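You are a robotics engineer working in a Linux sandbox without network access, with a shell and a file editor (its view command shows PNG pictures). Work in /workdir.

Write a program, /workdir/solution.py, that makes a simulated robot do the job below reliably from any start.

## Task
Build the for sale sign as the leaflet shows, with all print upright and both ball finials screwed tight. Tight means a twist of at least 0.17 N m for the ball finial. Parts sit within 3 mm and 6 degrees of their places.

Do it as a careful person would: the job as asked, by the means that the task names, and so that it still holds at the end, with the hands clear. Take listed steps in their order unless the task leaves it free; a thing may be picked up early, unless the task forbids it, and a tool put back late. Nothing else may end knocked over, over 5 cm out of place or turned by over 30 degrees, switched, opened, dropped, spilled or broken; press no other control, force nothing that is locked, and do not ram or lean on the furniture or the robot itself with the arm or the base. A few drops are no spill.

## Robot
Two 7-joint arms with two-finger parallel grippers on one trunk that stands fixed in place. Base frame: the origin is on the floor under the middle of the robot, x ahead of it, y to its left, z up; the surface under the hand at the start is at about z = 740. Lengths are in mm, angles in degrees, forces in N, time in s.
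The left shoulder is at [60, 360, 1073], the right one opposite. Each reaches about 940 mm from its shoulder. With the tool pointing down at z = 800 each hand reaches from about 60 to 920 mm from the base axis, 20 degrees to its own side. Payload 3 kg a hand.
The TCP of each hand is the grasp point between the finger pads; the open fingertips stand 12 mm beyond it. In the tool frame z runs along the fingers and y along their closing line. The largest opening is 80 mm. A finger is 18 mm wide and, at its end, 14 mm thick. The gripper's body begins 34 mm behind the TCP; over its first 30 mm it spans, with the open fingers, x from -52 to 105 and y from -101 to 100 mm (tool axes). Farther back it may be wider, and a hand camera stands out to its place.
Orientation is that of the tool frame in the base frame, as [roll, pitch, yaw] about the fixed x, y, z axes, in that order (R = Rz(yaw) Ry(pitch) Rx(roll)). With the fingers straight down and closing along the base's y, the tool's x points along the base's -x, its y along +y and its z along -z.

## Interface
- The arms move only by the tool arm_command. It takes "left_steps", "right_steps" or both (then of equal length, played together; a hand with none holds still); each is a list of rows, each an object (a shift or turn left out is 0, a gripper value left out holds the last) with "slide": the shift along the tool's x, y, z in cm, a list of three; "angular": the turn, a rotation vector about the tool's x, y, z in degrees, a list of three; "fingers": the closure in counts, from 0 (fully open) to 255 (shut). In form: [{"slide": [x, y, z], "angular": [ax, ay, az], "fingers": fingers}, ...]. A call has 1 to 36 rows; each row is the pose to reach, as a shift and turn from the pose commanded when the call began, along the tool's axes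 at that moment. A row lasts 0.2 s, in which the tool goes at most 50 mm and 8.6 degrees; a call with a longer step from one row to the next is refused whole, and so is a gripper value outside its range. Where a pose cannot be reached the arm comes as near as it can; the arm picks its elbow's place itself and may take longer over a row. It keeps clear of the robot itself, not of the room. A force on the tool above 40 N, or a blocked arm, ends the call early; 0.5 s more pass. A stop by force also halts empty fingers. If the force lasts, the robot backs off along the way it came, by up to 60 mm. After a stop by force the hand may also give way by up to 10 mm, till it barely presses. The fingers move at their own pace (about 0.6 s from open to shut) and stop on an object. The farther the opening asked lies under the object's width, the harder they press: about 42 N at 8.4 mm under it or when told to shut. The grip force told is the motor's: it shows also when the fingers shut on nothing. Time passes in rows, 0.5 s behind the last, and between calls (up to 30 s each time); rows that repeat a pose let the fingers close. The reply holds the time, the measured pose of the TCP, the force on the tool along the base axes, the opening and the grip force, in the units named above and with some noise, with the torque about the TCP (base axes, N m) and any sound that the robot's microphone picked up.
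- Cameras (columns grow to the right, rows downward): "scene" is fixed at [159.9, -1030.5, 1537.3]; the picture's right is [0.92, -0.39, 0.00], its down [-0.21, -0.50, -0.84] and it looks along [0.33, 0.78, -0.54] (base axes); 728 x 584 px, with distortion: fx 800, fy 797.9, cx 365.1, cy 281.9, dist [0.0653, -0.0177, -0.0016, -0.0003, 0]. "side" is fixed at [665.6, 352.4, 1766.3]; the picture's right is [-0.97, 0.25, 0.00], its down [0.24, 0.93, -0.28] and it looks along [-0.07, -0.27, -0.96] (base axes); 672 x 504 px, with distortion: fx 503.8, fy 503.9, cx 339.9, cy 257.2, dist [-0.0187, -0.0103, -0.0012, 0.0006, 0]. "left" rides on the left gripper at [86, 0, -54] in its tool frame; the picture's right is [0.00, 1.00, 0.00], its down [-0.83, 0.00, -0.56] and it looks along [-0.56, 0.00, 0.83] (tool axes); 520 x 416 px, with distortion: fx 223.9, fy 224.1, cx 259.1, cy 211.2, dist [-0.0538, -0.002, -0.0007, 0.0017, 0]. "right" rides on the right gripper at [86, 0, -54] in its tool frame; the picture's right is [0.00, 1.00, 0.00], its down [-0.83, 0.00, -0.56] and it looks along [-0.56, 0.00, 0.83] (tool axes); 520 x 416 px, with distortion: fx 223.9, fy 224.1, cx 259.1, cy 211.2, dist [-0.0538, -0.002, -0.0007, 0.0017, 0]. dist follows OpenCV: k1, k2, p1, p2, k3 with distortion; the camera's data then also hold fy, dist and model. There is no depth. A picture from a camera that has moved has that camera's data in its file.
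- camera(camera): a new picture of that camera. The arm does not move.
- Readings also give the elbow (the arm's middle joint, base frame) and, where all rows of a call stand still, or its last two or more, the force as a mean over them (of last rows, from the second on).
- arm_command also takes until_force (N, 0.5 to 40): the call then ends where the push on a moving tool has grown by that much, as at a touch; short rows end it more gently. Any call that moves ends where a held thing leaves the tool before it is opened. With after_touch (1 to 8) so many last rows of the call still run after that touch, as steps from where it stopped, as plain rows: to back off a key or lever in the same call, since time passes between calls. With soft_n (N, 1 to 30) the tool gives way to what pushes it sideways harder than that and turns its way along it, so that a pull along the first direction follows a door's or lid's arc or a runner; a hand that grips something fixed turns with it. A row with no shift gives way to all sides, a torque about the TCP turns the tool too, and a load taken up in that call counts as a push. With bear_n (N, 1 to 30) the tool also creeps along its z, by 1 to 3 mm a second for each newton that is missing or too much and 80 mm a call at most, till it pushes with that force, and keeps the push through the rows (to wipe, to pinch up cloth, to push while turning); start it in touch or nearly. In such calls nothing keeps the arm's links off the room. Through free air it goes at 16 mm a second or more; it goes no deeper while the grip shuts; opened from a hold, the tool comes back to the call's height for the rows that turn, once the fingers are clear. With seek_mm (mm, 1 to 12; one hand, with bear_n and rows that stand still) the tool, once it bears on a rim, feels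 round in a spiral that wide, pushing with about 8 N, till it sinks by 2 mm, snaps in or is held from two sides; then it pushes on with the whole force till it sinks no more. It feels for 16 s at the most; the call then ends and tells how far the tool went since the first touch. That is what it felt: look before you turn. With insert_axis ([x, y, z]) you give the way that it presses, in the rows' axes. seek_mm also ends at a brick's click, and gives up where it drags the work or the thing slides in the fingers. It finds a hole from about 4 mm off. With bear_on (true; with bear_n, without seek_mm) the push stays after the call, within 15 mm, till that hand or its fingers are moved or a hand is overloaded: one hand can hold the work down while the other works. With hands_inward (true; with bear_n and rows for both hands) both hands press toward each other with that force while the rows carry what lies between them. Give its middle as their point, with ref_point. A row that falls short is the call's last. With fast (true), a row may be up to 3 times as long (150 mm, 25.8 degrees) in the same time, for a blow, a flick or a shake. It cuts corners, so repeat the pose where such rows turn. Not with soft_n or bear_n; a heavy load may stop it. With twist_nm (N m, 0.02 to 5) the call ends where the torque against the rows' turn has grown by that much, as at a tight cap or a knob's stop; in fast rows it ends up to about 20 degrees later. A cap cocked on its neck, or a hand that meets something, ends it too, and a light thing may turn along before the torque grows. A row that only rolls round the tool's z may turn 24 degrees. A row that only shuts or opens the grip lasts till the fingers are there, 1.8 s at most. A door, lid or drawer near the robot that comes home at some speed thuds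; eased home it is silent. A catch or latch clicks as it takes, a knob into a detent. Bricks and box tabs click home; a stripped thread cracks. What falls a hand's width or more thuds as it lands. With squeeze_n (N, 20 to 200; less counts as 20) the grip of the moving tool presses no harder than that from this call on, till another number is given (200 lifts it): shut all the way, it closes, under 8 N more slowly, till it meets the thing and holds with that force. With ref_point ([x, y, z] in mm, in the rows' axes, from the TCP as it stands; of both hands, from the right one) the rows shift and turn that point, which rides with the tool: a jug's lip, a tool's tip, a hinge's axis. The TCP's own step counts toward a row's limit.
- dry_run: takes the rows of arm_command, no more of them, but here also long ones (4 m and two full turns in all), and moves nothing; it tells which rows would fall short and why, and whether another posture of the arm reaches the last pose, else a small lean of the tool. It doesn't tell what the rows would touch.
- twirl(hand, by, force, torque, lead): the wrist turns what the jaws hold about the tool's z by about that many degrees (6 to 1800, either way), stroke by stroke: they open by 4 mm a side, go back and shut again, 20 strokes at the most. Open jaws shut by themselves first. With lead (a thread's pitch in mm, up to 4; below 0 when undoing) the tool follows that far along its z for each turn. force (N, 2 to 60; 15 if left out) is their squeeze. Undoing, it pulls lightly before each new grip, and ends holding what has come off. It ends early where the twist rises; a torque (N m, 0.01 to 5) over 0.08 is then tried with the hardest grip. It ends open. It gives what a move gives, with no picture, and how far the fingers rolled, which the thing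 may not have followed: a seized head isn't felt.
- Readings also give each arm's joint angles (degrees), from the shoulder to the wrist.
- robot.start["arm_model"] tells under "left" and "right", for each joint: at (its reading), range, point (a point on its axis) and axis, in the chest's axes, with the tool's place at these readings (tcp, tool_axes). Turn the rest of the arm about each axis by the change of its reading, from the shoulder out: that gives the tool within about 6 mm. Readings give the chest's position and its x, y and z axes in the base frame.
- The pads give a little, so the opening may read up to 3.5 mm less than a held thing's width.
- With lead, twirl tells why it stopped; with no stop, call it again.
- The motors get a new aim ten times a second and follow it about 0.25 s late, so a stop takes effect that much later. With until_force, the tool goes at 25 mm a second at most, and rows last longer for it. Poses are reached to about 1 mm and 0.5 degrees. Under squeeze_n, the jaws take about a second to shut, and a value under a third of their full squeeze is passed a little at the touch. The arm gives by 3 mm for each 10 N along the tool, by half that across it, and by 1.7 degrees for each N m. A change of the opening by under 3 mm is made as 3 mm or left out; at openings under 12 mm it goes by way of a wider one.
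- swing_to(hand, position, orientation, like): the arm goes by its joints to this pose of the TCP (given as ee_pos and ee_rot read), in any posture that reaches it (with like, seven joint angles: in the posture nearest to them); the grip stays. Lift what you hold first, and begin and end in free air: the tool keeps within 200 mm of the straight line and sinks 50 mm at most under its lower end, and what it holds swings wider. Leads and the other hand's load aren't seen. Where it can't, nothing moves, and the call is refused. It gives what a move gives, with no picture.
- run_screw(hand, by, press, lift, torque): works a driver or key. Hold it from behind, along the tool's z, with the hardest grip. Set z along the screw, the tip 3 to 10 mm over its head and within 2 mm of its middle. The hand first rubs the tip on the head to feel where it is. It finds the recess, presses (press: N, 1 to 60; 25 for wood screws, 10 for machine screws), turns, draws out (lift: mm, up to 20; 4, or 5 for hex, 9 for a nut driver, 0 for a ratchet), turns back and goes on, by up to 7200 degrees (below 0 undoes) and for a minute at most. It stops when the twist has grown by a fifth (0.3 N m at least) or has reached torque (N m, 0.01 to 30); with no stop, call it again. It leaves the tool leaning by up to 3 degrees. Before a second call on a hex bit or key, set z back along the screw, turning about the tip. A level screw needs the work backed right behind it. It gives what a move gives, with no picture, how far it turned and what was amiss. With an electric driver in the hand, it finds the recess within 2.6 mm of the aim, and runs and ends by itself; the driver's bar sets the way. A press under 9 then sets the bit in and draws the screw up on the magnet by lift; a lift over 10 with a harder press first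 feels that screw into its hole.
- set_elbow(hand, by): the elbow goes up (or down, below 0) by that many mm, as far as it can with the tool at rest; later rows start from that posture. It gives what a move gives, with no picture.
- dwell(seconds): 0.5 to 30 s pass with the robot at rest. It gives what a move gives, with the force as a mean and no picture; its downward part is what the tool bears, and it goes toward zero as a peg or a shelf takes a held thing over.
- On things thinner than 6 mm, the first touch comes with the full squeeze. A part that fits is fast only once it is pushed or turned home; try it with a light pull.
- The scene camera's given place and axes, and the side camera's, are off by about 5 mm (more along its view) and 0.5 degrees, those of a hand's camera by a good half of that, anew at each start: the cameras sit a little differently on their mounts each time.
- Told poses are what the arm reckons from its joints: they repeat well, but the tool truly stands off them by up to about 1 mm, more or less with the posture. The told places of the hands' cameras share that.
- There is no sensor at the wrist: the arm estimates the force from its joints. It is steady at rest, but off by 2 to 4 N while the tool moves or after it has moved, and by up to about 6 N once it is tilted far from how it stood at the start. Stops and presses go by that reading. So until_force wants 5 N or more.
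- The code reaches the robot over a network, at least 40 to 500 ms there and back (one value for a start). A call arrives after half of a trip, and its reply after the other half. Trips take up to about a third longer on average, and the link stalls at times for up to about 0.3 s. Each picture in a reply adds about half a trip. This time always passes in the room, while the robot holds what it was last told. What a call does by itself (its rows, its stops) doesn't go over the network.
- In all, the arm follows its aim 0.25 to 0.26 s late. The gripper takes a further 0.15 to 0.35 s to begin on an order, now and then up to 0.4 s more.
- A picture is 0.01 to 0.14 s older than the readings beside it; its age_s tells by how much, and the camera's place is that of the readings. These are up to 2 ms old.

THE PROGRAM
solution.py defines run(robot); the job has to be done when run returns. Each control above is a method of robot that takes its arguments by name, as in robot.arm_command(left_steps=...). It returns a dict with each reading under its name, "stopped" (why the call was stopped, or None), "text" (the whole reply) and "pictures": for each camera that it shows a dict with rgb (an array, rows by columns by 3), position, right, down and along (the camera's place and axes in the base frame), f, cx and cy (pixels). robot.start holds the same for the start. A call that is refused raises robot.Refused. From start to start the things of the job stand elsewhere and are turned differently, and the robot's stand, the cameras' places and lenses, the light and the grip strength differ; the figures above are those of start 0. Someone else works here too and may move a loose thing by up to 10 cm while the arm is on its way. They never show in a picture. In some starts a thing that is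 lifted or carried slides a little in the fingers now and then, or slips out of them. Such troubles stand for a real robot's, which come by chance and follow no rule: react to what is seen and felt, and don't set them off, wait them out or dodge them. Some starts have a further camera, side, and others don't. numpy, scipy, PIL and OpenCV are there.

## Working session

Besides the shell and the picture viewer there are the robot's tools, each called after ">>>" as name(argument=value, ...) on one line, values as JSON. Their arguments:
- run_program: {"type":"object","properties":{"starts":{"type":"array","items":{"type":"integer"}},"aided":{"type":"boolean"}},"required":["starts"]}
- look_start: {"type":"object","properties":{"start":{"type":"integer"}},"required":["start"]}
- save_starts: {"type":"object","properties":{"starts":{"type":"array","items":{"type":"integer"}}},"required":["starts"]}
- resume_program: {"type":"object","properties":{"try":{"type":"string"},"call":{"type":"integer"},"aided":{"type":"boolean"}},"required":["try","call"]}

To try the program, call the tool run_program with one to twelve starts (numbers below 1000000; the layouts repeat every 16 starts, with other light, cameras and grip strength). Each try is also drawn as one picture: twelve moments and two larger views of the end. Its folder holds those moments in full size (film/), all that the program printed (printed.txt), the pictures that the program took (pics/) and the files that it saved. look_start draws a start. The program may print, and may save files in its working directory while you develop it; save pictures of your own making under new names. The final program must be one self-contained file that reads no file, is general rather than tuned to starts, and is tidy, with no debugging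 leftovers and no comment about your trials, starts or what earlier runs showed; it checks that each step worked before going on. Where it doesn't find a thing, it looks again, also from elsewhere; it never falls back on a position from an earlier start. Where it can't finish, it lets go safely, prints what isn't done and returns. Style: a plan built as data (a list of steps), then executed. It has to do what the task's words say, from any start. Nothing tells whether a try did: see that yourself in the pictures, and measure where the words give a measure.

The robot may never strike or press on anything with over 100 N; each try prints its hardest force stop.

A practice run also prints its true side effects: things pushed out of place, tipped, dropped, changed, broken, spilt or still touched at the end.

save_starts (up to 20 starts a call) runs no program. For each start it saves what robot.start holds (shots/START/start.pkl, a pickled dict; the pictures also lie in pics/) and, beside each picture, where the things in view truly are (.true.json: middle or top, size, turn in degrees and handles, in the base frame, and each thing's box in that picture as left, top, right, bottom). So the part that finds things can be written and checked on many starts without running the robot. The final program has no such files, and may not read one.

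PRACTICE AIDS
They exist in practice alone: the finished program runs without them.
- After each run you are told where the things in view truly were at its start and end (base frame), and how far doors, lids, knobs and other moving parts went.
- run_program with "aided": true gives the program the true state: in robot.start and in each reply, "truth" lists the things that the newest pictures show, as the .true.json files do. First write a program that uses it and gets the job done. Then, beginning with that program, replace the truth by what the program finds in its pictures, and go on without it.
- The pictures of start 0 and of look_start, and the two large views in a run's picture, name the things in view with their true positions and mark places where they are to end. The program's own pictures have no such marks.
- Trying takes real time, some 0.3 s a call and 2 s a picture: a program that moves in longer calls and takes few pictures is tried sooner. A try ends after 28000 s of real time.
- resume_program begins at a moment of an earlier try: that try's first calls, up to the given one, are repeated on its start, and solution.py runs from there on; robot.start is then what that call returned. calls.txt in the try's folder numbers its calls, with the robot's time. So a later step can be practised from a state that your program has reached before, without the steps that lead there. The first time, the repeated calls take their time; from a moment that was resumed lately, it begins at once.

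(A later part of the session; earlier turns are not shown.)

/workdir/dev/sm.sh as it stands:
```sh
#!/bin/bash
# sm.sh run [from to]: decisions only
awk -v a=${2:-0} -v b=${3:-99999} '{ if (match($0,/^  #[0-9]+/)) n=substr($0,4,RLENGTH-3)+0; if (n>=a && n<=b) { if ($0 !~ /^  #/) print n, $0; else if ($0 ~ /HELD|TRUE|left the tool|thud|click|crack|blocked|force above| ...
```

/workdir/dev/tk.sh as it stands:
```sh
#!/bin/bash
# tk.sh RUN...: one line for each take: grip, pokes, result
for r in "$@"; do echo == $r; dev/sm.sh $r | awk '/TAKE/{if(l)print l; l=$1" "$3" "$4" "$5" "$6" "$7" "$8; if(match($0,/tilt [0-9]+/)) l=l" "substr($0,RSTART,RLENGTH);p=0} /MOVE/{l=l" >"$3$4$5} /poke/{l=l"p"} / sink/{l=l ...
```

>>> run_program(starts=[72,73,74,75,76,77,78], aided=true)

```text
start 72: the program ran to its end; ended at 2613 s after 970 calls; force stops 1, the hardest at 46 N; side effects: none; picture: runs/018_start72/film.png
truly, at the start (base frame, mm): sign base middle [716.0, 53.0, 827.0], turned -106.0 degrees; phone strip middle [720.0, 388.0, 762.0], turned -87.0 degrees; for sale panel middle [780.0, 391.0, 792.0], turned -87.0 degrees; open house plate middle [661.0, 385.0, 765.0], turned -87.0 degrees; green feature tile middle [603.0, 323.0, 769.0], turned -87.0 degrees; teal feature tile middle [598.0, 443.0, 769.0], turned -87.0 degrees; orange feature tile middle [601.0, 383.0, 769.0], turned -87.0 degrees; grooved post middle [813.0, -201.0, 816.0], turned -88.0 degrees; grooved post middle [817.0, -321.0, 816.0], turned -88.0 degrees; top rail middle [558.0, 0.0, 747.0], turned -85.0 degrees; card holder middle [603.0, -271.0, 757.0], turned 145.0 degrees; business card pack middle [913.0, -308.0, 765.0], turned 66.0 degrees; desk pen middle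 [815.0, -261.0, 806.0], turned -88.0 degrees; ball finial middle [615.0, -170.0, 752.0], turned 64.0 degrees; ball finial middle [692.0, -306.0, 752.0], turned 15.0 degrees; slotted panel holder middle [691.0, 387.0, 750.0], turned -87.0 degrees
truly, at the end (base frame, mm): sign base middle [716.0, 53.0, 827.0], turned -106.0 degrees; phone strip middle [755.0, 42.0, 780.0], turned 74.0 degrees; for sale panel middle [754.0, 42.0, 842.0], turned -106.0 degrees; open house plate middle [756.0, 41.0, 913.0], turned 74.0 degrees; green feature tile middle [713.0, 187.0, 775.0], turned -106.0 degrees; teal feature tile middle [699.0, 138.0, 775.0], turned 74.0 degrees; orange feature tile middle [685.0, 90.0, 775.0], turned -106.0 degrees; grooved post middle [778.0, 126.0, 822.0], turned -106.0 degrees; grooved post middle [731.0, -43.0, 822.0], turned -105.0 degrees; top rail middle [756.0, 41.0, 896.0], turned -106.0 degrees; card holder middle [662.0, 7.0, 773.0], turned -106.0 degrees; business card pack middle [662.0, 8.0, 786.0], turned 74.0 degrees; desk pen middle [641.0, -70.0, 804.0], turned -17.0 degrees; ball finial middle [731.0, -43.0, 922.0], turned -85.0 degrees; ball finial middle [779.0, 127.0, 922.0], turned -163.0 degrees; fan blade middle [580.0, -488.0, 766.0], turned 90.0 degrees

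start 73: the program ran to its end; ended at 4349 s after 1608 calls; force stops 0; side effects: none; picture: runs/018_start73/film.png
truly, at the start (base frame, mm): sign base middle [616.0, -87.0, 827.0], turned -91.0 degrees; phone strip middle [613.0, 190.0, 762.0], turned -93.0 degrees; for sale panel middle [673.0, 187.0, 792.0], turned -93.0 degrees; open house plate middle [553.0, 194.0, 765.0], turned -93.0 degrees; green feature tile middle [490.0, 138.0, 769.0], turned -93.0 degrees; teal feature tile middle [497.0, 258.0, 769.0], turned -93.0 degrees; orange feature tile middle [494.0, 198.0, 769.0], turned -93.0 degrees; grooved post middle [804.0, -367.0, 816.0], turned -97.0 degrees; grooved post middle [789.0, -486.0, 816.0], turned -97.0 degrees; top rail middle [405.0, -172.0, 747.0], turned 79.0 degrees; card holder middle [673.0, -443.0, 757.0], turned -143.0 degrees; business card pack middle [726.0, -150.0, 765.0], turned 90.0 degrees; desk pen middle [796.0, -426.0, 806.0], turned -97.0 degrees; ball finial middle [503.0, -435.0, 752.0], turned 7.0 degrees; ball finial middle [788.0, -296.0, 752.0], turned 176.0 degrees; slotted panel holder middle [583.0, 192.0, 750.0], turned -93.0 degrees
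truly, at the end (base frame, mm): sign base middle [617.0, -88.0, 827.0], turned -92.0 degrees; phone strip middle [657.0, -89.0, 780.0], turned -92.0 degrees; for sale panel middle [657.0, -88.0, 842.0], turned -92.0 degrees; open house plate middle [657.0, -88.0, 913.0], turned -92.0 degrees; green feature tile middle [580.0, 41.0, 775.0], turned -91.0 degrees; teal feature tile middle [578.0, -9.0, 775.0], turned -92.0 degrees; orange feature tile middle [577.0, -59.0, 775.0], turned 89.0 degrees; grooved post middle [654.0, -177.0, 822.0], turned -91.0 degrees; grooved post middle [659.0, -1.0, 822.0], turned 88.0 degrees; top rail middle [657.0, -89.0, 896.0], turned 88.0 degrees; card holder middle [575.0, -145.0, 773.0], turned -92.0 degrees; business card pack middle [575.0, -144.0, 786.0], turned 89.0 degrees; desk pen middle [574.0, -225.0, 804.0], turned -129.0 degrees; ball finial middle [654.0, -177.0, 922.0], turned -34.0 degrees; ball finial middle [659.0, -1.0, 922.0], turned -54.0 degrees; fan blade middle [530.0, -638.0, 766.0], turned 90.0 degrees
Stopped: no arm has a way to bring the pen. Not done: fit pen.

start 74: the program ran to its end; ended at 4536 s after 1656 calls; force stops 0; side effects: none; picture: runs/018_start74/film.png
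truly, at the start (base frame, mm): sign base middle [713.0, -117.0, 827.0], turned -90.0 degrees; phone strip middle [801.0, 204.0, 762.0], turned -93.0 degrees; for sale panel middle [861.0, 201.0, 792.0], turned -93.0 degrees; open house plate middle [741.0, 207.0, 765.0], turned -93.0 degrees; green feature tile middle [678.0, 150.0, 769.0], turned -93.0 degrees; teal feature tile middle [685.0, 270.0, 769.0], turned -93.0 degrees; orange feature tile middle [681.0, 210.0, 769.0], turned -93.0 degrees; grooved post middle [845.0, -338.0, 816.0], turned -84.0 degrees; grooved post middle [859.0, -458.0, 816.0], turned -84.0 degrees; top rail middle [532.0, 74.0, 747.0], turned 126.0 degrees; card holder middle [653.0, -337.0, 757.0], turned 157.0 degrees; business card pack middle [762.0, -374.0, 765.0], turned 112.0 degrees; desk pen middle [852.0, -398.0, 806.0], turned -84.0 degrees; ball finial middle [898.0, -95.0, 752.0], turned -40.0 degrees; ball finial middle [837.0, -225.0, 752.0], turned 151.0 degrees; slotted panel holder middle [771.0, 206.0, 750.0], turned -93.0 degrees
truly, at the end (base frame, mm): sign base middle [574.0, -120.0, 827.0], turned -91.0 degrees; phone strip middle [614.0, -120.0, 780.0], turned -91.0 degrees; for sale panel middle [613.0, -122.0, 842.0], turned -91.0 degrees; open house plate middle [614.0, -121.0, 913.0], turned -91.0 degrees; green feature tile middle [537.0, 10.0, 775.0], turned -91.0 degrees; teal feature tile middle [536.0, -41.0, 775.0], turned -91.0 degrees; orange feature tile middle [534.0, -91.0, 775.0], turned 88.0 degrees; grooved post middle [612.0, -209.0, 822.0], turned 89.0 degrees; grooved post middle [616.0, -33.0, 822.0], turned 88.0 degrees; top rail middle [614.0, -120.0, 896.0], turned -91.0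 degrees; card holder middle [532.0, -176.0, 773.0], turned -92.0 degrees; business card pack middle [533.0, -177.0, 786.0], turned 88.0 degrees; desk pen middle [532.0, -263.0, 804.0], turned 129.0 degrees; ball finial middle [612.0, -209.0, 922.0], turned -65.0 degrees; ball finial middle [616.0, -33.0, 922.0], turned -11.0 degrees; fan blade middle [630.0, -588.0, 766.0], turned 90.0 degrees
Stopped: not found: pen. Not done: fit pen.

start 75: the program ran to its end; ended at 2593 s after 1041 calls; force stops 0; side effects: none; picture: runs/018_start75/film.png
truly, at the start (base frame, mm): sign base middle [597.0, -120.0, 827.0], turned -87.0 degrees; phone strip middle [561.0, 186.0, 762.0], turned -101.0 degrees; for sale panel middle [620.0, 175.0, 792.0], turned -101.0 degrees; open house plate middle [502.0, 198.0, 765.0], turned -101.0 degrees; green feature tile middle [432.0, 150.0, 769.0], turned -101.0 degrees; teal feature tile middle [455.0, 268.0, 769.0], turned -101.0 degrees; orange feature tile middle [444.0, 209.0, 769.0], turned -101.0 degrees; grooved post middle [753.0, -319.0, 816.0], turned -81.0 degrees; grooved post middle [771.0, -437.0, 816.0], turned -81.0 degrees; top rail middle [408.0, -373.0, 747.0], turned 3.0 degrees; card holder middle [582.0, -471.0, 757.0], turned -72.0 degrees; business card pack middle [726.0, -162.0, 765.0], turned -122.0 degrees; desk pen middle [762.0, -378.0, 806.0], turned -81.0 degrees; ball finial middle [441.0, -166.0, 752.0], turned 52.0 degrees; ball finial middle [460.0, -285.0, 752.0], turned -134.0 degrees; slotted panel holder middle [532.0, 192.0, 750.0], turned -101.0 degrees
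truly, at the end (base frame, mm): sign base middle [597.0, -120.0, 827.0], turned -87.0 degrees; phone strip middle [637.0, -117.0, 780.0], turned -87.0 degrees; for sale panel middle [637.0, -117.0, 842.0], turned -87.0 degrees; open house plate middle [637.0, -117.0, 913.0], turned -86.0 degrees; green feature tile middle [549.0, 5.0, 775.0], turned -87.0 degrees; teal feature tile middle [552.0, -45.0, 775.0], turned -87.0 degrees; orange feature tile middle [555.0, -94.0, 775.0], turned 94.0 degrees; grooved post middle [632.0, -29.0, 822.0], turned -87.0 degrees; grooved post middle [642.0, -205.0, 822.0], turned -86.0 degrees; top rail middle [637.0, -117.0, 896.0], turned 93.0 degrees; card holder middle [560.0, -180.0, 773.0], turned 94.0 degrees; business card pack middle [560.0, -180.0, 786.0], turned -87.0 degrees; desk pen middle [568.0, -254.0, 804.0], turned 20.0 degrees; ball finial middle [642.0, -205.0, 922.0], turned -53.0 degrees; ball finial middle [632.0, -30.0, 922.0], turned 39.0 degrees; fan blade middle [530.0, -638.0, 766.0], turned 90.0 degrees
Stopped: not found: pen. Not done: fit pen.

start 76: the program ran to its end; ended at 2749 s after 1133 calls; force stops 0; side effects: none; picture: runs/018_start76/film.png
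truly, at the start (base frame, mm): sign base middle [669.0, -6.0, 827.0], turned -165.0 degrees; phone strip middle [650.0, 222.0, 762.0], turned -96.0 degrees; for sale panel middle [710.0, 216.0, 792.0], turned -96.0 degrees; open house plate middle [590.0, 228.0, 765.0], turned -96.0 degrees; green feature tile middle [525.0, 175.0, 769.0], turned -96.0 degrees; teal feature tile middle [537.0, 294.0, 769.0], turned -96.0 degrees; orange feature tile middle [531.0, 234.0, 769.0], turned -96.0 degrees; grooved post middle [797.0, -263.0, 816.0], turned -93.0 degrees; grooved post middle [791.0, -383.0, 816.0], turned -93.0 degrees; top rail middle [417.0, -120.0, 747.0], turned 109.0 degrees; card holder middle [755.0, -171.0, 757.0], turned -5.0 degrees; business card pack middle [568.0, -370.0, 765.0], turned 175.0 degrees; desk pen middle [794.0, -323.0, 806.0], turned -93.0 degrees; ball finial middle [460.0, 115.0, 752.0], turned -161.0 degrees; ball finial middle [549.0, -268.0, 752.0], turned -76.0 degrees; slotted panel holder middle [620.0, 225.0, 750.0], turned -96.0 degrees
truly, at the end (base frame, mm): sign base middle [612.0, -34.0, 827.0], turned -151.0 degrees; phone strip middle [632.0, -69.0, 780.0], turned 29.0 degrees; for sale panel middle [631.0, -69.0, 842.0], turned 29.0 degrees; open house plate middle [631.0, -70.0, 913.0], turned -151.0 degrees; green feature tile middle [705.0, 63.0, 775.0], turned -151.0 degrees; teal feature tile middle [660.0, 38.0, 775.0], turned -151.0 degrees; orange feature tile middle [617.0, 15.0, 775.0], turned -151.0 degrees; grooved post middle [554.0, -112.0, 822.0], turned 29.0 degrees; grooved post middle [708.0, -27.0, 822.0], turned 29.0 degrees; top rail middle [630.0, -70.0, 896.0], turned -151.0 degrees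; card holder middle [542.0, -27.0, 773.0], turned 29.0 degrees; business card pack middle [541.0, -28.0, 786.0], turned 29.0 degrees; desk pen middle [471.0, -67.0, 804.0], turned 104.0 degrees; ball finial middle [708.0, -27.0, 922.0], turned 140.0 degrees; ball finial middle [554.0, -112.0, 922.0], turned -11.0 degrees; fan blade middle [530.0, -588.0, 766.0], turned 90.0 degrees

start 77: the program ran to its end; ended at 3138 s after 1200 calls; force stops 0; side effects: none; picture: runs/018_start77/film.png
truly, at the start (base frame, mm): sign base middle [753.0, -53.0, 827.0], turned 92.0 degrees; phone strip middle [546.0, 115.0, 762.0], turned -106.0 degrees; for sale panel middle [604.0, 99.0, 792.0], turned -106.0 degrees; open house plate middle [489.0, 132.0, 765.0], turned -106.0 degrees; green feature tile middle [415.0, 90.0, 769.0], turned -106.0 degrees; teal feature tile middle [447.0, 205.0, 769.0], turned -106.0 degrees; orange feature tile middle [431.0, 148.0, 769.0], turned -106.0 degrees; grooved post middle [783.0, -312.0, 816.0], turned -90.0 degrees; grooved post middle [782.0, -432.0, 816.0], turned -90.0 degrees; top rail middle [560.0, -117.0, 747.0], turned 33.0 degrees; card holder middle [430.0, -336.0, 757.0], turned -63.0 degrees; business card pack middle [418.0, -240.0, 765.0], turned 146.0 degrees; desk pen middle [782.0, -372.0, 806.0], turned -90.0 degrees; ball finial middle [572.0, -269.0, 752.0], turned -63.0 degrees; ball finial middle [635.0, -231.0, 752.0], turned -36.0 degrees; slotted panel holder middle [517.0, 123.0, 750.0], turned -106.0 degrees
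truly, at the end (base frame, mm): sign base middle [751.0, -109.0, 827.0], turned 93.0 degrees; phone strip middle [711.0, -111.0, 780.0], turned 93.0 degrees; for sale panel middle [712.0, -112.0, 842.0], turned -87.0 degrees; open house plate middle [712.0, -111.0, 913.0], turned -87.0 degrees; green feature tile middle [798.0, -235.0, 775.0], turned 93.0 degrees; teal feature tile middle [795.0, -186.0, 775.0], turned -87.0 degrees; orange feature tile middle [793.0, -135.0, 775.0], turned -87.0 degrees; grooved post middle [706.0, -24.0, 822.0], turned 93.0 degrees; grooved post middle [716.0, -200.0, 822.0], turned 93.0 degrees; top rail middle [712.0, -112.0, 896.0], turned 93.0 degrees; card holder middle [788.0, -49.0, 773.0], turned -87.0 degrees; business card pack middle [789.0, -50.0, 786.0], turned 93.0 degrees; desk pen middle [785.0, 30.0, 804.0], turned -60.0 degrees; ball finial middle [707.0, -24.0, 922.0], turned -69.0 degrees; ball finial middle [716.0, -199.0, 922.0], turned -127.0 degrees; fan blade middle [530.0, -588.0, 766.0], turned 90.0 degrees

start 78: the program ran to its end; ended at 2610 s after 1041 calls; force stops 0; side effects: none; picture: runs/018_start78/film.png
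truly, at the start (base frame, mm): sign base middle [685.0, -123.0, 827.0], turned -93.0 degrees; phone strip middle [672.0, 209.0, 762.0], turned -117.0 degrees; for sale panel middle [726.0, 182.0, 792.0], turned -117.0 degrees; open house plate middle [619.0, 237.0, 765.0], turned -117.0 degrees; green feature tile middle [538.0, 210.0, 769.0], turned -117.0 degrees; teal feature tile middle [593.0, 317.0, 769.0], turned -117.0 degrees; orange feature tile middle [565.0, 264.0, 769.0], turned -117.0 degrees; grooved post middle [770.0, -330.0, 816.0], turned -90.0 degrees; grooved post middle [770.0, -450.0, 816.0], turned -90.0 degrees; top rail middle [460.0, -95.0, 747.0], turned 150.0 degrees; card holder middle [574.0, -357.0, 757.0], turned -90.0 degrees; business card pack middle [451.0, -404.0, 765.0], turned 174.0 degrees; desk pen middle [770.0, -390.0, 806.0], turned -90.0 degrees; ball finial middle [485.0, -320.0, 752.0], turned -142.0 degrees; ball finial middle [876.0, -354.0, 752.0], turned -20.0 degrees; post holder middle [770.0, -390.0, 754.0], turned -90.0 degrees
truly, at the end (base frame, mm): sign base middle [685.0, -124.0, 827.0], turned -93.0 degrees; phone strip middle [725.0, -126.0, 780.0], turned -92.0 degrees; for sale panel middle [725.0, -125.0, 842.0], turned -93.0 degrees; open house plate middle [726.0, -125.0, 913.0], turned -93.0 degrees; green feature tile middle [651.0, 6.0, 775.0], turned -93.0 degrees; teal feature tile middle [649.0, -44.0, 775.0], turned -93.0 degrees; orange feature tile middle [647.0, -94.0, 775.0], turned -93.0 degrees; grooved post middle [729.0, -38.0, 822.0], turned -93.0 degrees; grooved post middle [721.0, -213.0, 822.0], turned -93.0 degrees; top rail middle [726.0, -125.0, 896.0], turned 87.0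 degrees; card holder middle [643.0, -180.0, 773.0], turned 88.0 degrees; business card pack middle [643.0, -180.0, 786.0], turned 87.0 degrees; desk pen middle [639.0, -259.0, 804.0], turned 117.0 degrees; ball finial middle [729.0, -37.0, 922.0], turned 39.0 degrees; ball finial middle [721.0, -213.0, 922.0], turned 135.0 degrees; fan blade middle [530.0, -638.0, 766.0], turned 90.0 degrees
```

View /workdir/runs/018_start78/film.png

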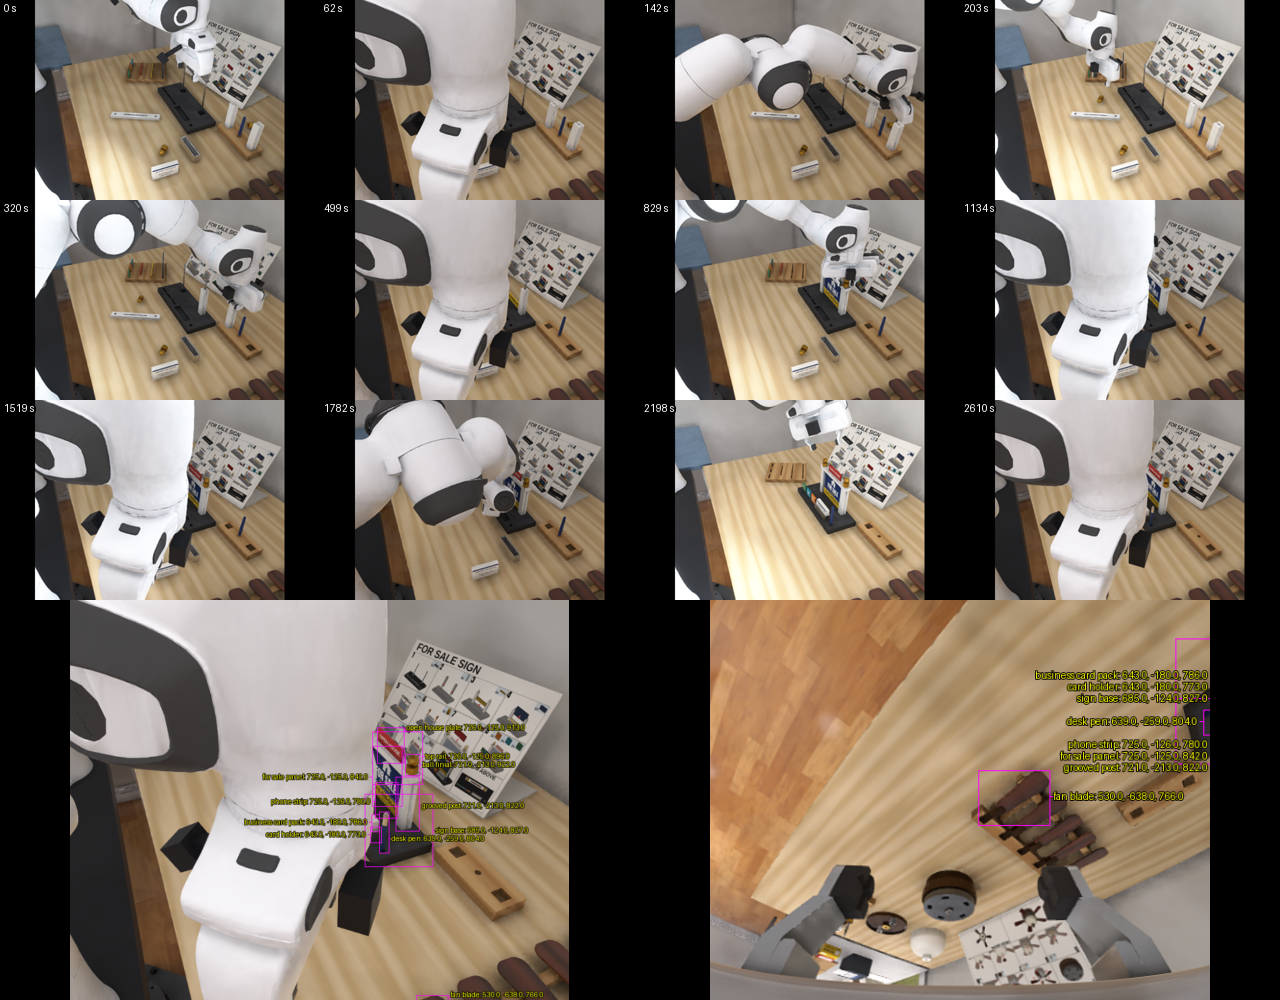

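```bash
cd /workdir; cp solution.py tmp/sol_018.py; for s in 72 73 74 75 76 77 78; do echo "== $s" $(dev/sm.sh 018_start$s | grep -E "TROUBLE|HITCH" | cut -c1-60 | head -14 | sed 's/TROUBLE//; s/the //g' | tr '\n' '|' | cut -c1-420); done; sed -i 's/SHIFTED/HITCH/' dev/tk.sh; G="ppp" dev/tk.sh 018_start7{2,3,4,5,6,7,8} | cut -c1-100; for s in 72 73 74 75 76 77 78; do dev/sm.sh 018_start$s | grep "seated pen" | head -3; done
```

```text
== 72 141 fingers have missed strip|466 fingers have missed plate|573 orange tile is not where it was|830 HITCH holder has slid between fingers|842 HITCH holder has slid between fingers|
== 73 231 part has slipped out of left hand|355 finial is not tight|396 finial is not tight|635 HITCH green tile has slid between fingers|798 a part has not stayed in its seat|876 a part has not stayed in its seat|978 pen does not sit in its seat|1018 no arm has a way to bring pen|1058 no arm has a way to bring pen|1098 no arm has a way to bring pen|1138 no arm has a way to bring pen|1278 a part has not stayed i
== 74 506 finial is not where it was|800 part has slipped out of right hand|1016 a part has not stayed in its seat|1106 pen does not sit in its seat|1196 pen does not sit in its seat|1286 pen does not sit in its seat|1376 pen does not sit in its seat|1466 pen does not sit in its seat|1569 pen does not go in|1574 again pen is caught|
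== 75 655 fingers have missed holder|849 a part has not stayed in its seat|959 pen does not sit in its seat|
== 76 606 fingers have missed holder|660 fingers have missed holder|714 fingers have missed holder|768 fingers have missed holder|822 fingers have missed holder|929 HITCH right arm cannot swing to its place|1019 a part has not stayed in its seat|
== 77 603 holder is not where it was|768 pen does not sit in its seat|858 pen does not sit in its seat|948 pen does not sit in its seat|1038 pen does not sit in its seat|1128 pen does not sit in its seat|
== 78 363 finial is not where it was|824 pen does not sit in its seat|934 pen does not sit in its seat|
== 018_start72
== 018_start73
== 018_start74
547 finial right 37 w 39.0 [3.5 tilt 15 >hand3262 >seat253pppp s1.5 ok? ok? ok?
== 018_start75
== 018_start76
== 018_start77
== 018_start78
524 orange tile left 3 w 42.0 tilt 8 >seat08ppp s0.8 ok?
608 green tile left 1 w 6.0 tilt 8 >seat08ppppppppp s0.3 ok?
945 seated pen [-0.2 0.8 -0.2] 0.4 s 0.49 0.77 near 0.55 0.55
958 seated pen [0.1 0.7 -0.2] 0.6 s 0.49 0.78 near 0.66 0.66
771 seated pen [-0.3 -0.1 -0.1] 0.4 s 0.46 0.8 near 0.56 0.56
785 seated pen [0.9 -0.3 -3.5] 1.3 s 0.67 0.75 near 0.4 0.54
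798 seated pen [-0.3 -0.1 -3.4] 1.3 s 0.82 0.75 near 0.39 0.52
989 seated pen [-0. 0.3 -0. ] 0.5 s 0.59 0.72 near 0.42 0.42
1003 seated pen [0.5 1.2 -3.9] 1.3 s 0.54 0.93 near 0.42 0.56
1016 seated pen [0.4 0.7 -3.1] 0.8 s 0.78 0.75 near 0.47 0.57
823 seated pen [0.1 -0.2 -0.1] 0.4 s 0.78 0.91 near 0.7 0.7
837 seated pen [0.4 1.6 -3.5] 2.0 s 0.72 0.85 near 0.5 0.64
849 seated pen [0.3 -0.1 -3.1] 1.3 s 0.84 0.87 near 0.5 0.65
993 seated pen [0. 0. -0.] 0.1 s 0.64 0.84 near 0.53 0.53
1007 seated pen [0.6 -0.4 -3.1] 0.5 s 0.66 0.93 near 0.51 0.62
1019 seated pen [0.7 0. -2.9] 1.4 s 0.81 0.72 near 0.44 0.51
755 seated pen [0.1 0.3 -2.9] 1.1 s 0.83 0.82 near 0.51 0.6
768 seated pen [-0.7 -0. -2.4] 1.3 s 0.81 0.76 near 0.37 0.45
808 seated pen [-0.4 1.3 -2.4] 2.0 s 0.75 0.73 near 0.37 0.45
810 seated pen [0.8 -0.6 -2.4] 1.6 s 0.67 0.92 near 0.61 0.72
824 seated pen [-0.4 -0.4 -3.3] 0.4 s 0.82 0.69 near 0.43 0.53
865 seated pen [0.1 -0.4 -3.3] 1.2 s 0.82 0.82 near 0.47 0.58
```

```bash
cd /workdir; ls; wc -l src/*.py; ls runs | tail -30; cat dev/build.sh; cat dev/sm.sh; cat dev/lg.sh
```

```text
__pycache__
dev
pics
runs
shots
solution.py
src
start0
tmp
   110 src/a_head.py
    74 src/b_kin.py
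   249 src/c_parts.py
   557 src/d_planner.py
   133 src/e_views.py
   358 src/f_finding.py
   228 src/f_scene.py
   119 src/g_arm.py
   647 src/h_builder.py
  2475 total
012_start31
013_start32
013_start34
013_start35
013_start41
014_start48
014_start50
014_start51
014_start56
014_start57
014_start60
015_start0
016_start0
016_start1
016_start3
017_start64
017_start65
017_start66
017_start67
017_start68
017_start69
017_start70
017_start71
018_start72
018_start73
018_start74
018_start75
018_start76
018_start77
018_start78
#!/bin/bash
# build.sh [dev files...]
cd /workdir; cat src/*.py > solution.py; for f in "$@"; do cat dev/$f >> solution.py; done; python3 -m py_compile solution.py; wc -l solution.py
#!/bin/bash
# sm.sh run [from to]: decisions only
awk -v a=${2:-0} -v b=${3:-99999} '{ if (match($0,/^  #[0-9]+/)) n=substr($0,4,RLENGTH-3)+0; if (n>=a && n<=b) { if ($0 !~ /^  #/) print n, $0; else if ($0 ~ /HELD|TRUE|left the tool|thud|click|crack|blocked|force above|short/) print $0 } }' runs/$1/log.txt | sed -e 's/arm_c //' -e "s/{'until_force': \([0-9]*\)}/u\1/" -e 's/np.float[0-9]*//g' -e 's/array//g' -e 's/  */ /g' -e 's/\[ /[/g' | grep -Ev "${X:-xxxx}" | cut -c1-${W:-200}
#!/bin/bash
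# lg.sh run from to : calls from..to without idle lines
awk -v a=$2 -v b=${3:-99999} '{ if (match($0,/^  #[0-9]+/)) n=substr($0,4,RLENGTH-3)+0; if (n>=a && n<=b) print }' runs/$1/log.txt | grep -Ev "camera (left|right)$" | sed -e 's/arm_c //' -e "s/{'until_force': \([0-9]*\)}/u\1/" -e 's/stopped in row \([0-9]*\) ([a-z]* hand)/@\1/' -e 's/\.[0-9],/,/g' -e 's/  */ /g' | cut -c1-${W:-220}
```

```bash
cd /workdir; cat src/a_head.py src/c_parts.py
```

```text
"""Builds the for sale sign of the leaflet with two arms and their hand cameras.

Lengths are in mm and angles in degrees. A pose is a 4 x 4 matrix.
"""
import contextlib
import copy
import functools
import itertools
from collections import Counter, namedtuple

import cv2
import numpy as np
from scipy import ndimage
from scipy.spatial.transform import Rotation

UP = np.array([0.0, 0.0, 1.0])
TABLE = 740.0


class Trouble(Exception):
    """A step did not work out."""


class Hitch(Trouble):
    """A way has to be planned anew, though nothing on the table has changed."""


class Lost(Exception):
    """The work cannot go on."""


# ---------------------------------------------------------------- poses

def turn(axis, angle):
    """Rotation matrices about x, y or z for an angle or an array of angles."""
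    angle = np.radians(angle)
    k = "xyz".index(axis)
    i, j = (k + 1) % 3, (k + 2) % 3
    rot = np.zeros(np.shape(angle) + (3, 3))
    rot[..., k, k] = 1
    rot[..., i, i] = rot[..., j, j] = np.cos(angle)
    rot[..., j, i] = np.sin(angle)
    rot[..., i, j] = -np.sin(angle)
    return rot


def pose(at=(0, 0, 0), rot=np.eye(3)):
    at = np.asarray(at, float)
    out = np.zeros(np.broadcast_shapes(at.shape[:-1], rot.shape[:-2]) + (4, 4))
    out[..., :3, :3], out[..., :3, 3], out[..., 3, 3] = rot, at, 1
    return out


def flat(x, y, z, yaw=0.0):
    return pose((x, y, z), turn("z", yaw))


def moved(frame, shift):
    return pose(shift) @ frame


def carry(frame, points):
    return np.asarray(points, float) @ frame[:3, :3].T + frame[:3, 3]


def rotvec(rot):
    return Rotation.from_matrix(rot).as_rotvec(degrees=True)


def spun(vector):
    return Rotation.from_rotvec(vector, degrees=True).as_matrix()


def yaw_of(frame):
    return np.degrees(np.arctan2(frame[1, 0], frame[0, 0]))


def wrapped(angle):
    return (angle + 180.0) % 360.0 - 180.0


def unit(vector):
    return vector / np.maximum(np.linalg.norm(vector, axis=-1, keepdims=True), 1e-9)


def between(a, b, part):
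    """The pose that lies this part of the way from a to b."""
    rot = a[:3, :3] @ spun(part * rotvec(a[:3, :3].T @ b[:3, :3]))
    return pose(a[:3, 3] + part * (b[:3, 3] - a[:3, 3]), rot)


def apart(a, b):
    """Distance and angle between two poses."""
    return np.linalg.norm(a[:3, 3] - b[:3, 3]), np.linalg.norm(rotvec(a[:3, :3].T @ b[:3, :3]))


def alike(poses, other):
    """Which poses are much the same as another."""
    close = np.linalg.norm(poses[..., :3, 3] - other[:3, 3], axis=-1) < 9
    return close & ((poses[..., :3, :3] * other[:3, :3]).sum((-2, -1)) > 2.9)


def pointing(yaw, lean=0.0):
    """Tool pointing down, camera looking along yaw, the fingers leaning that way by lean."""
    return turn("z", yaw) @ turn("y", 180.0 - np.asarray(lean, float))


inv = np.linalg.inv


# ---------------------------------------------------------------- boxes
# A box is a pose whose three axes are scaled to its half sizes.

CORNERS = np.array(list(itertools.product((-1.0, 1.0), repeat=3)))


def box(x, y, z):
    low, high = np.array([x, y, z], float).T
    return pose((low + high) / 2, np.diag((high - low) / 2))


def block(size, x=0.0, y=0.0):
    return pose((x, y, size[2] / 2), np.diag(size) / 2)


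def bounds(boxes):
    half = abs(boxes[..., :3, :3]).sum(-1)
    return boxes[..., :3, 3] - half, boxes[..., :3, 3] + half


def clearance(groups, obstacles, enough=10.0):
    """The least gap between each group of boxes and the obstacles, counted up to enough."""
    movers = groups.reshape(-1, 4, 4)
    (low, high), (floor, ceiling) = bounds(movers), bounds(obstacles)
    near = np.ones((len(movers), len(obstacles)), bool)
    for k in range(3):
        near &= (low[:, None, k] < ceiling[:, k] + enough) & (high[:, None, k] > floor[:, k] - enough)
    pairs, least = np.argwhere(near), np.full(len(groups), enough)
    for i, j in (pairs[first:first + 4000].T for first in range(0, len(pairs), 4000)):
        a, b = movers[i, :3], obstacles[j, :3]
        edges_a, edges_b = a[..., :3].swapaxes(1, 2), b[..., :3].swapaxes(1, 2)
        crossed = np.cross(edges_a[:, :, None], edges_b[:, None] + 1e-4).reshape(-1, 9, 3)
        axes = unit(np.concatenate([edges_a, edges_b, crossed], 1))
        spans = abs(axes @ np.concatenate([a[..., :3], b[..., :3], b[..., 3:] - a[..., 3:]], 2))
        np.minimum.at(least, i // groups.shape[1], (spans[..., 6] - spans[..., :6].sum(-1)).max(1))
    return least


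def crossings(eye, ways, boxes):
    """After how much of each way a ray from the eye is in each of the boxes; inf if it misses it."""
    into = inv(boxes)
    start = np.einsum("bij,...j->...bi", into[:, :3, :3], eye) + into[:, :3, 3]
    way = np.einsum("bij,...j->...bi", into[:, :3, :3], ways) + 1e-9
    one, other = (-1 - start) / way, (1 - start) / way
    enters = np.minimum(one, other).max(-1).clip(0)
    return np.where(enters < np.maximum(one, other).min(-1), enters, np.inf)


def hidden(eye, points, boxes):
    """Which points lie in or behind any of the boxes."""
    return (crossings(eye, points - eye, boxes) < 1).any(-1)


def distances(points, boxes):
    """From each point to each box."""
    half = np.linalg.norm(boxes[:, :3, :3], axis=1)
    local = np.einsum("...ki,kij->...kj", points[..., None, :] - boxes[:, :3, 3], boxes[:, :3, :3] / half[:, None])
    return np.linalg.norm(np.maximum(abs(local) - half, 0), axis=-1)


NO_BOXES = np.zeros((0, 4, 4))
TABLE_TOP = box((200, 1400), (-1500, 1500), (TABLE - 300, TABLE))

# The gripper's body, its camera and the last link in the tool frame, with a margin.
HAND = np.array([
    box((-23, 23), (-104, 104), (-56, -32)),
    box((-33, 33), (-107, 107), (-126, -56)),
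    box((-54, -20), (-20, 20), (-87, -42)),
    pose((93.5, 0, -65), turn("y", -34)) @ box((-15, 15), (-15, 15), (-15, 15)),
    pose((56, 0, -83), turn("y", -20)) @ box((-32, 32), (-7, 7), (-7, 7)),
    box((-26, 26), (-94, 94), (-155, -126)),
    box((-47, 47), (-26, 26), (-185, -107)),
    box((-36, 36), (-47, 47), (-185, -107)),
])
LENS = np.array([86.0, 0.0, -54.0])
FINGER = np.array([box((-9, 9), (0, 14), (-5, 12)), box((-10, 10), (0, 21), (-13, -5)), box((-11, 11), (0, 27), (-34, -13))])

# The wrist and the forearm of the right arm as balls: x, y, z and radius.
WRIST_BALLS = np.array([(0, -20, 0, 52), (0, 20, 0, 52), (-44, 0, -5, 56), (-88, 0, 15, 50), (-88, 0, -45, 52)], float)
FOREARM_BALLS = np.array([(0, 55, 0, 54), (0, 85, 0, 50), (0, 78, -45, 46), (0, 72, -90, 42), (0, 68, -135, 42),
                          (0, 45, -180, 52), (0, 15, -220, 62), (0, 0, -270, 62), (0, 0, -330, 62)], float)


def hand_boxes(opening):
    """The hand with its fingers at one opening or at each of an array of openings."""
    shift = np.multiply.outer(opening, (0, 0.5, 0))
    finger = pose(shift)[..., None, :, :] @ FINGER
    body = np.broadcast_to(HAND, np.shape(opening) + HAND.shape)
    return np.concatenate([finger, flat(0, 0, 0, 180) @ finger, body], -3)


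def link_balls(chain, joints):
    """The forearm and the wrist in each of an array of postures: the balls' middles and their radii."""
    _, fore, wrist, _ = chain.frames(joints)
    middles = [(balls[:, :3] * (1, chain.sign[0], 1)) @ link[:, :3, :3].swapaxes(1, 2) + link[:, None, :3, 3]
               for link, balls in ((fore, FOREARM_BALLS), (wrist, WRIST_BALLS))]
    return np.concatenate(middles, 1), np.r_[FOREARM_BALLS[:, 3], WRIST_BALLS[:, 3]]


def link_boxes(chain, joints):
    """The forearm and the wrist in one posture, as a box round each ball."""
    middles, radii = link_balls(chain, joints[None])
    return pose(middles[0], 0.85 * radii[:, None, None] * np.eye(3))


def link_clearance(chain, joints, obstacles, enough=30.0):
    middles, radii = link_balls(chain, joints)
    tall = obstacles[bounds(obstacles)[1][:, 2] > (middles[..., 2] - radii).min(initial=np.inf) - enough]
    return (distances(middles, tall) - radii[:, None]).min((1, 2), initial=enough)


# ---------------------------------------------------------------- the things

def ring(diameter, z, x=0.0, y=0.0, corners=16):
    angle = (np.arange(corners) + 0.5) * 2 * np.pi / corners
    return np.c_[x + diameter / 2 * np.cos(angle), y + diameter / 2 * np.sin(angle), np.full(corners, z)]


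def frame(length, width, z, x=0.0, y=0.0):
    return np.array([(x + i * length / 2, y + j * width / 2, z) for i, j in ((-1, -1), (1, -1), (1, 1), (-1, 1))])


def ball(diameter, z):
    return np.vstack([ring(diameter * np.cos(a), z + diameter / 2 * np.sin(a)) for a in np.radians(np.arange(-80, 81, 20))])


def upright_cylinder(diameter, height):
    return np.vstack([ring(diameter, 0), ring(diameter, height)])


# Ink: a band on both x faces, on both y faces or on the top (z), by which a part's way up can be told.
# It is `length` long across the face, reaches from `low` to `high` on it, and is lighter by `shade`.
Ink = namedtuple("Ink", "face length low high shade")


class Kind:
    """A kind of thing, upright with its origin in the middle of its foot.

    turns: in how many turns about its z it is the same. solids: its convex pieces as corner points.
    marks: the rims of its holes. neck: how far up it is gripped. stands: whether it stands safely on the bare table.
    shiny: whether it mirrors other colours.
    """

    def __init__(self, size, colour, turns=2, solids=None, marks=(), ink=(), extra=(), neck=None, stands=True, shiny=False):
        self.size, self.colour, self.marks, self.ink = np.array(size, float), colour, marks, ink
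        self.round = turns > 4
        self.turns = pose(rot=turn("z", np.arange(turns) * 360 / turns))
        self.boxes = np.array([block(size), *extra])
        self.solids = solids or [carry(self.boxes[0], CORNERS)]
        self.neck, self.stands, self.shiny = neck or size[2], stands, shiny
        self.centre = pose(self.boxes[0, :3, 3])

    def resting(self, rot, x=0.0, y=0.0, z=TABLE):
        """The pose in which it lies on a surface at height z, turned by rot, with its middle over x, y."""
        low, high = bounds(pose(rot=rot) @ self.boxes[0])
        return pose((x - (low[0] + high[0]) / 2, y - (low[1] + high[1]) / 2, z - low[2]), rot)


RODS = (-88, 88)
TILE_SLOTS = {"green tile": -128, "teal tile": -78, "orange tile": -28}
KINDS = {
    "base": Kind((320, 130, 24), "black", turns=1,
                 marks=[frame(42.6, 6.6, 24, x, -40) for x in TILE_SLOTS.values()]
                 + [frame(25.2, 25.2, 24, x, 40) for x in RODS]
                 + [frame(100.4, 24.9, 24, 58, -40), ring(11.6, 24, 138, -40, 8)]),
    "rod": Kind((8, 8, 158), "grey", turns=24, solids=[upright_cylinder(8, 158)]),
    "rack": Kind((185, 220, 20), "wood"),
    "stand": Kind((170, 70, 28), "wood"),
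    "leaflet": Kind((420, 2, 297), "white", extra=[box((-210, 210), (-145, -1), (0, 297))]),
    "post": Kind((24, 24, 133), "white", ink=[Ink("x", 5, 0, 133, -0.3)]),
    "strip": Kind((160, 4, 32), "yellow", ink=[Ink("y", 114, 15, 26, -0.3)], stands=False),
    "panel": Kind((160, 4, 92), "navy", ink=[Ink("y", 94, 18, 42, 0.5), Ink("y", 28, 48, 74, 0.5)], stands=False),
    "rail": Kind((212, 26, 14), "white", ink=[Ink("z", 101, -2.5, 2.5, -0.5)],
                 marks=[frame(101, 5, 14)] + [ring(9.2, 14, x, 0, 8) for x in RODS]),
    "finial": Kind((24, 24, 39), "gold", turns=24, solids=[upright_cylinder(24, 16), ball(23, 27.5)], neck=22),
    "plate": Kind((100, 4, 38), "red", ink=[Ink("y", 86, 17, 28, 0.3)], stands=False),
    **{name: Kind((42, 6, 46), name.split()[0], ink=[Ink("y", 32, 14, 22, 0.25), Ink("y", 26, 27, 39, 0.25)], stands=False)
       for name in TILE_SLOTS},
    "holder": Kind((99, 24, 34), "grey", ink=[Ink("z", 93, -9, 9, -0.3)], marks=[frame(93, 18, 34)], shiny=True),
    "pack": Kind((89, 15, 51), "white", ink=[Ink("y", 89, 44, 49, -0.8)]),
    "pen": Kind((11, 11, 120), "navy", turns=24, solids=[upright_cylinder(11, 120)], stands=False),
}

LEAFLET_LEAN = 29.0

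# Where things are kept: the holder and the height of their foot in it; and the places that each holder has.
KEPT = {"post": ("stand", 10), "pen": ("stand", 6),
        **{name: ("rack", 6) for name in ("strip", "panel", "plate", *TILE_SLOTS)}}
PLACES = {"stand": [(-60, 0), (0, 0), (60, 0)],
          "rack": [(0, -30), (0, 30)] + [(x, y) for x in (-60, 0, 60) for y in (-90, 90)]}


class Thing:
    """One thing on the table. Its pose is None while it is not known where it is."""

    def __init__(self, name, at=None, fitted=False):
        self.name, self.kind, self.pose = name, KINDS[name], at
        self.holder = None          # the rack or stand that it is kept in
        self.fitted = fitted        # whether it belongs to the sign by now
        self.steps = ()             # the steps of the plan that are done with it

    def boxes(self):
        return self.pose @ self.kind.boxes

    def middle(self):
        return self.boxes()[0, :3, 3]


def shift_along(things, holder, at):
    """Gives the base, the rack or the stand a new pose, together with all that it holds."""
    motion = at @ inv(holder.pose)
    for thing in things:
        if thing.pose is not None and (thing is holder or thing.holder is holder or thing.fitted and holder.fitted):
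            thing.pose = motion @ thing.pose


# ---------------------------------------------------------------- the plan

# Fit: a part goes down into its seat (in the frame of the sign's base), the last `depth` mm of the way guided.
# Where the hand cannot follow it all the way, it may slide the last `slide` mm by itself.
# With `feel`, the hand feels round for the hole; other parts would turn in the fingers if it did.
Fit = namedtuple("Fit", "part seat depth slide feel", defaults=[0, False])
# Screw: the part that the step before has set on is turned down to its seat till it is tight.
Screw = namedtuple("Screw", "part seat")

PLAN = [
    Fit("post", (88, 40, 16), 158, feel=True),
    Fit("post", (-88, 40, 16), 158, feel=True),
    Fit("strip", (0, 40, 24), 125, slide=60),
    Fit("panel", (0, 40, 56), 93, slide=24),
    Fit("rail", (0, 40, 149), 25),
    Fit("finial", (88, 40, 170.5), 3.5, feel=True),
    Screw("finial", (88, 40, 163)),
    Fit("finial", (-88, 40, 170.5), 3.5, feel=True),
    Screw("finial", (-88, 40, 163)),
    Fit("plate", (0, 40, 155), 8),
    Fit("orange tile", (TILE_SLOTS["orange tile"], -40, 12), 12, slide=7),
    Fit("teal tile", (TILE_SLOTS["teal tile"], -40, 12), 12, slide=7),
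    Fit("green tile", (TILE_SLOTS["green tile"], -40, 12), 12, slide=7),
    Fit("holder", (58, -40, 16), 8),
    Fit("pack", (58, -40, 21.5), 28.5),
    Fit("pen", (138, -40, 4), 20, feel=True),
]


def pending(things):
    """The steps of the plan that are not done yet."""
    return [step for step in PLAN if not any(step in thing.steps for thing in things)]
```

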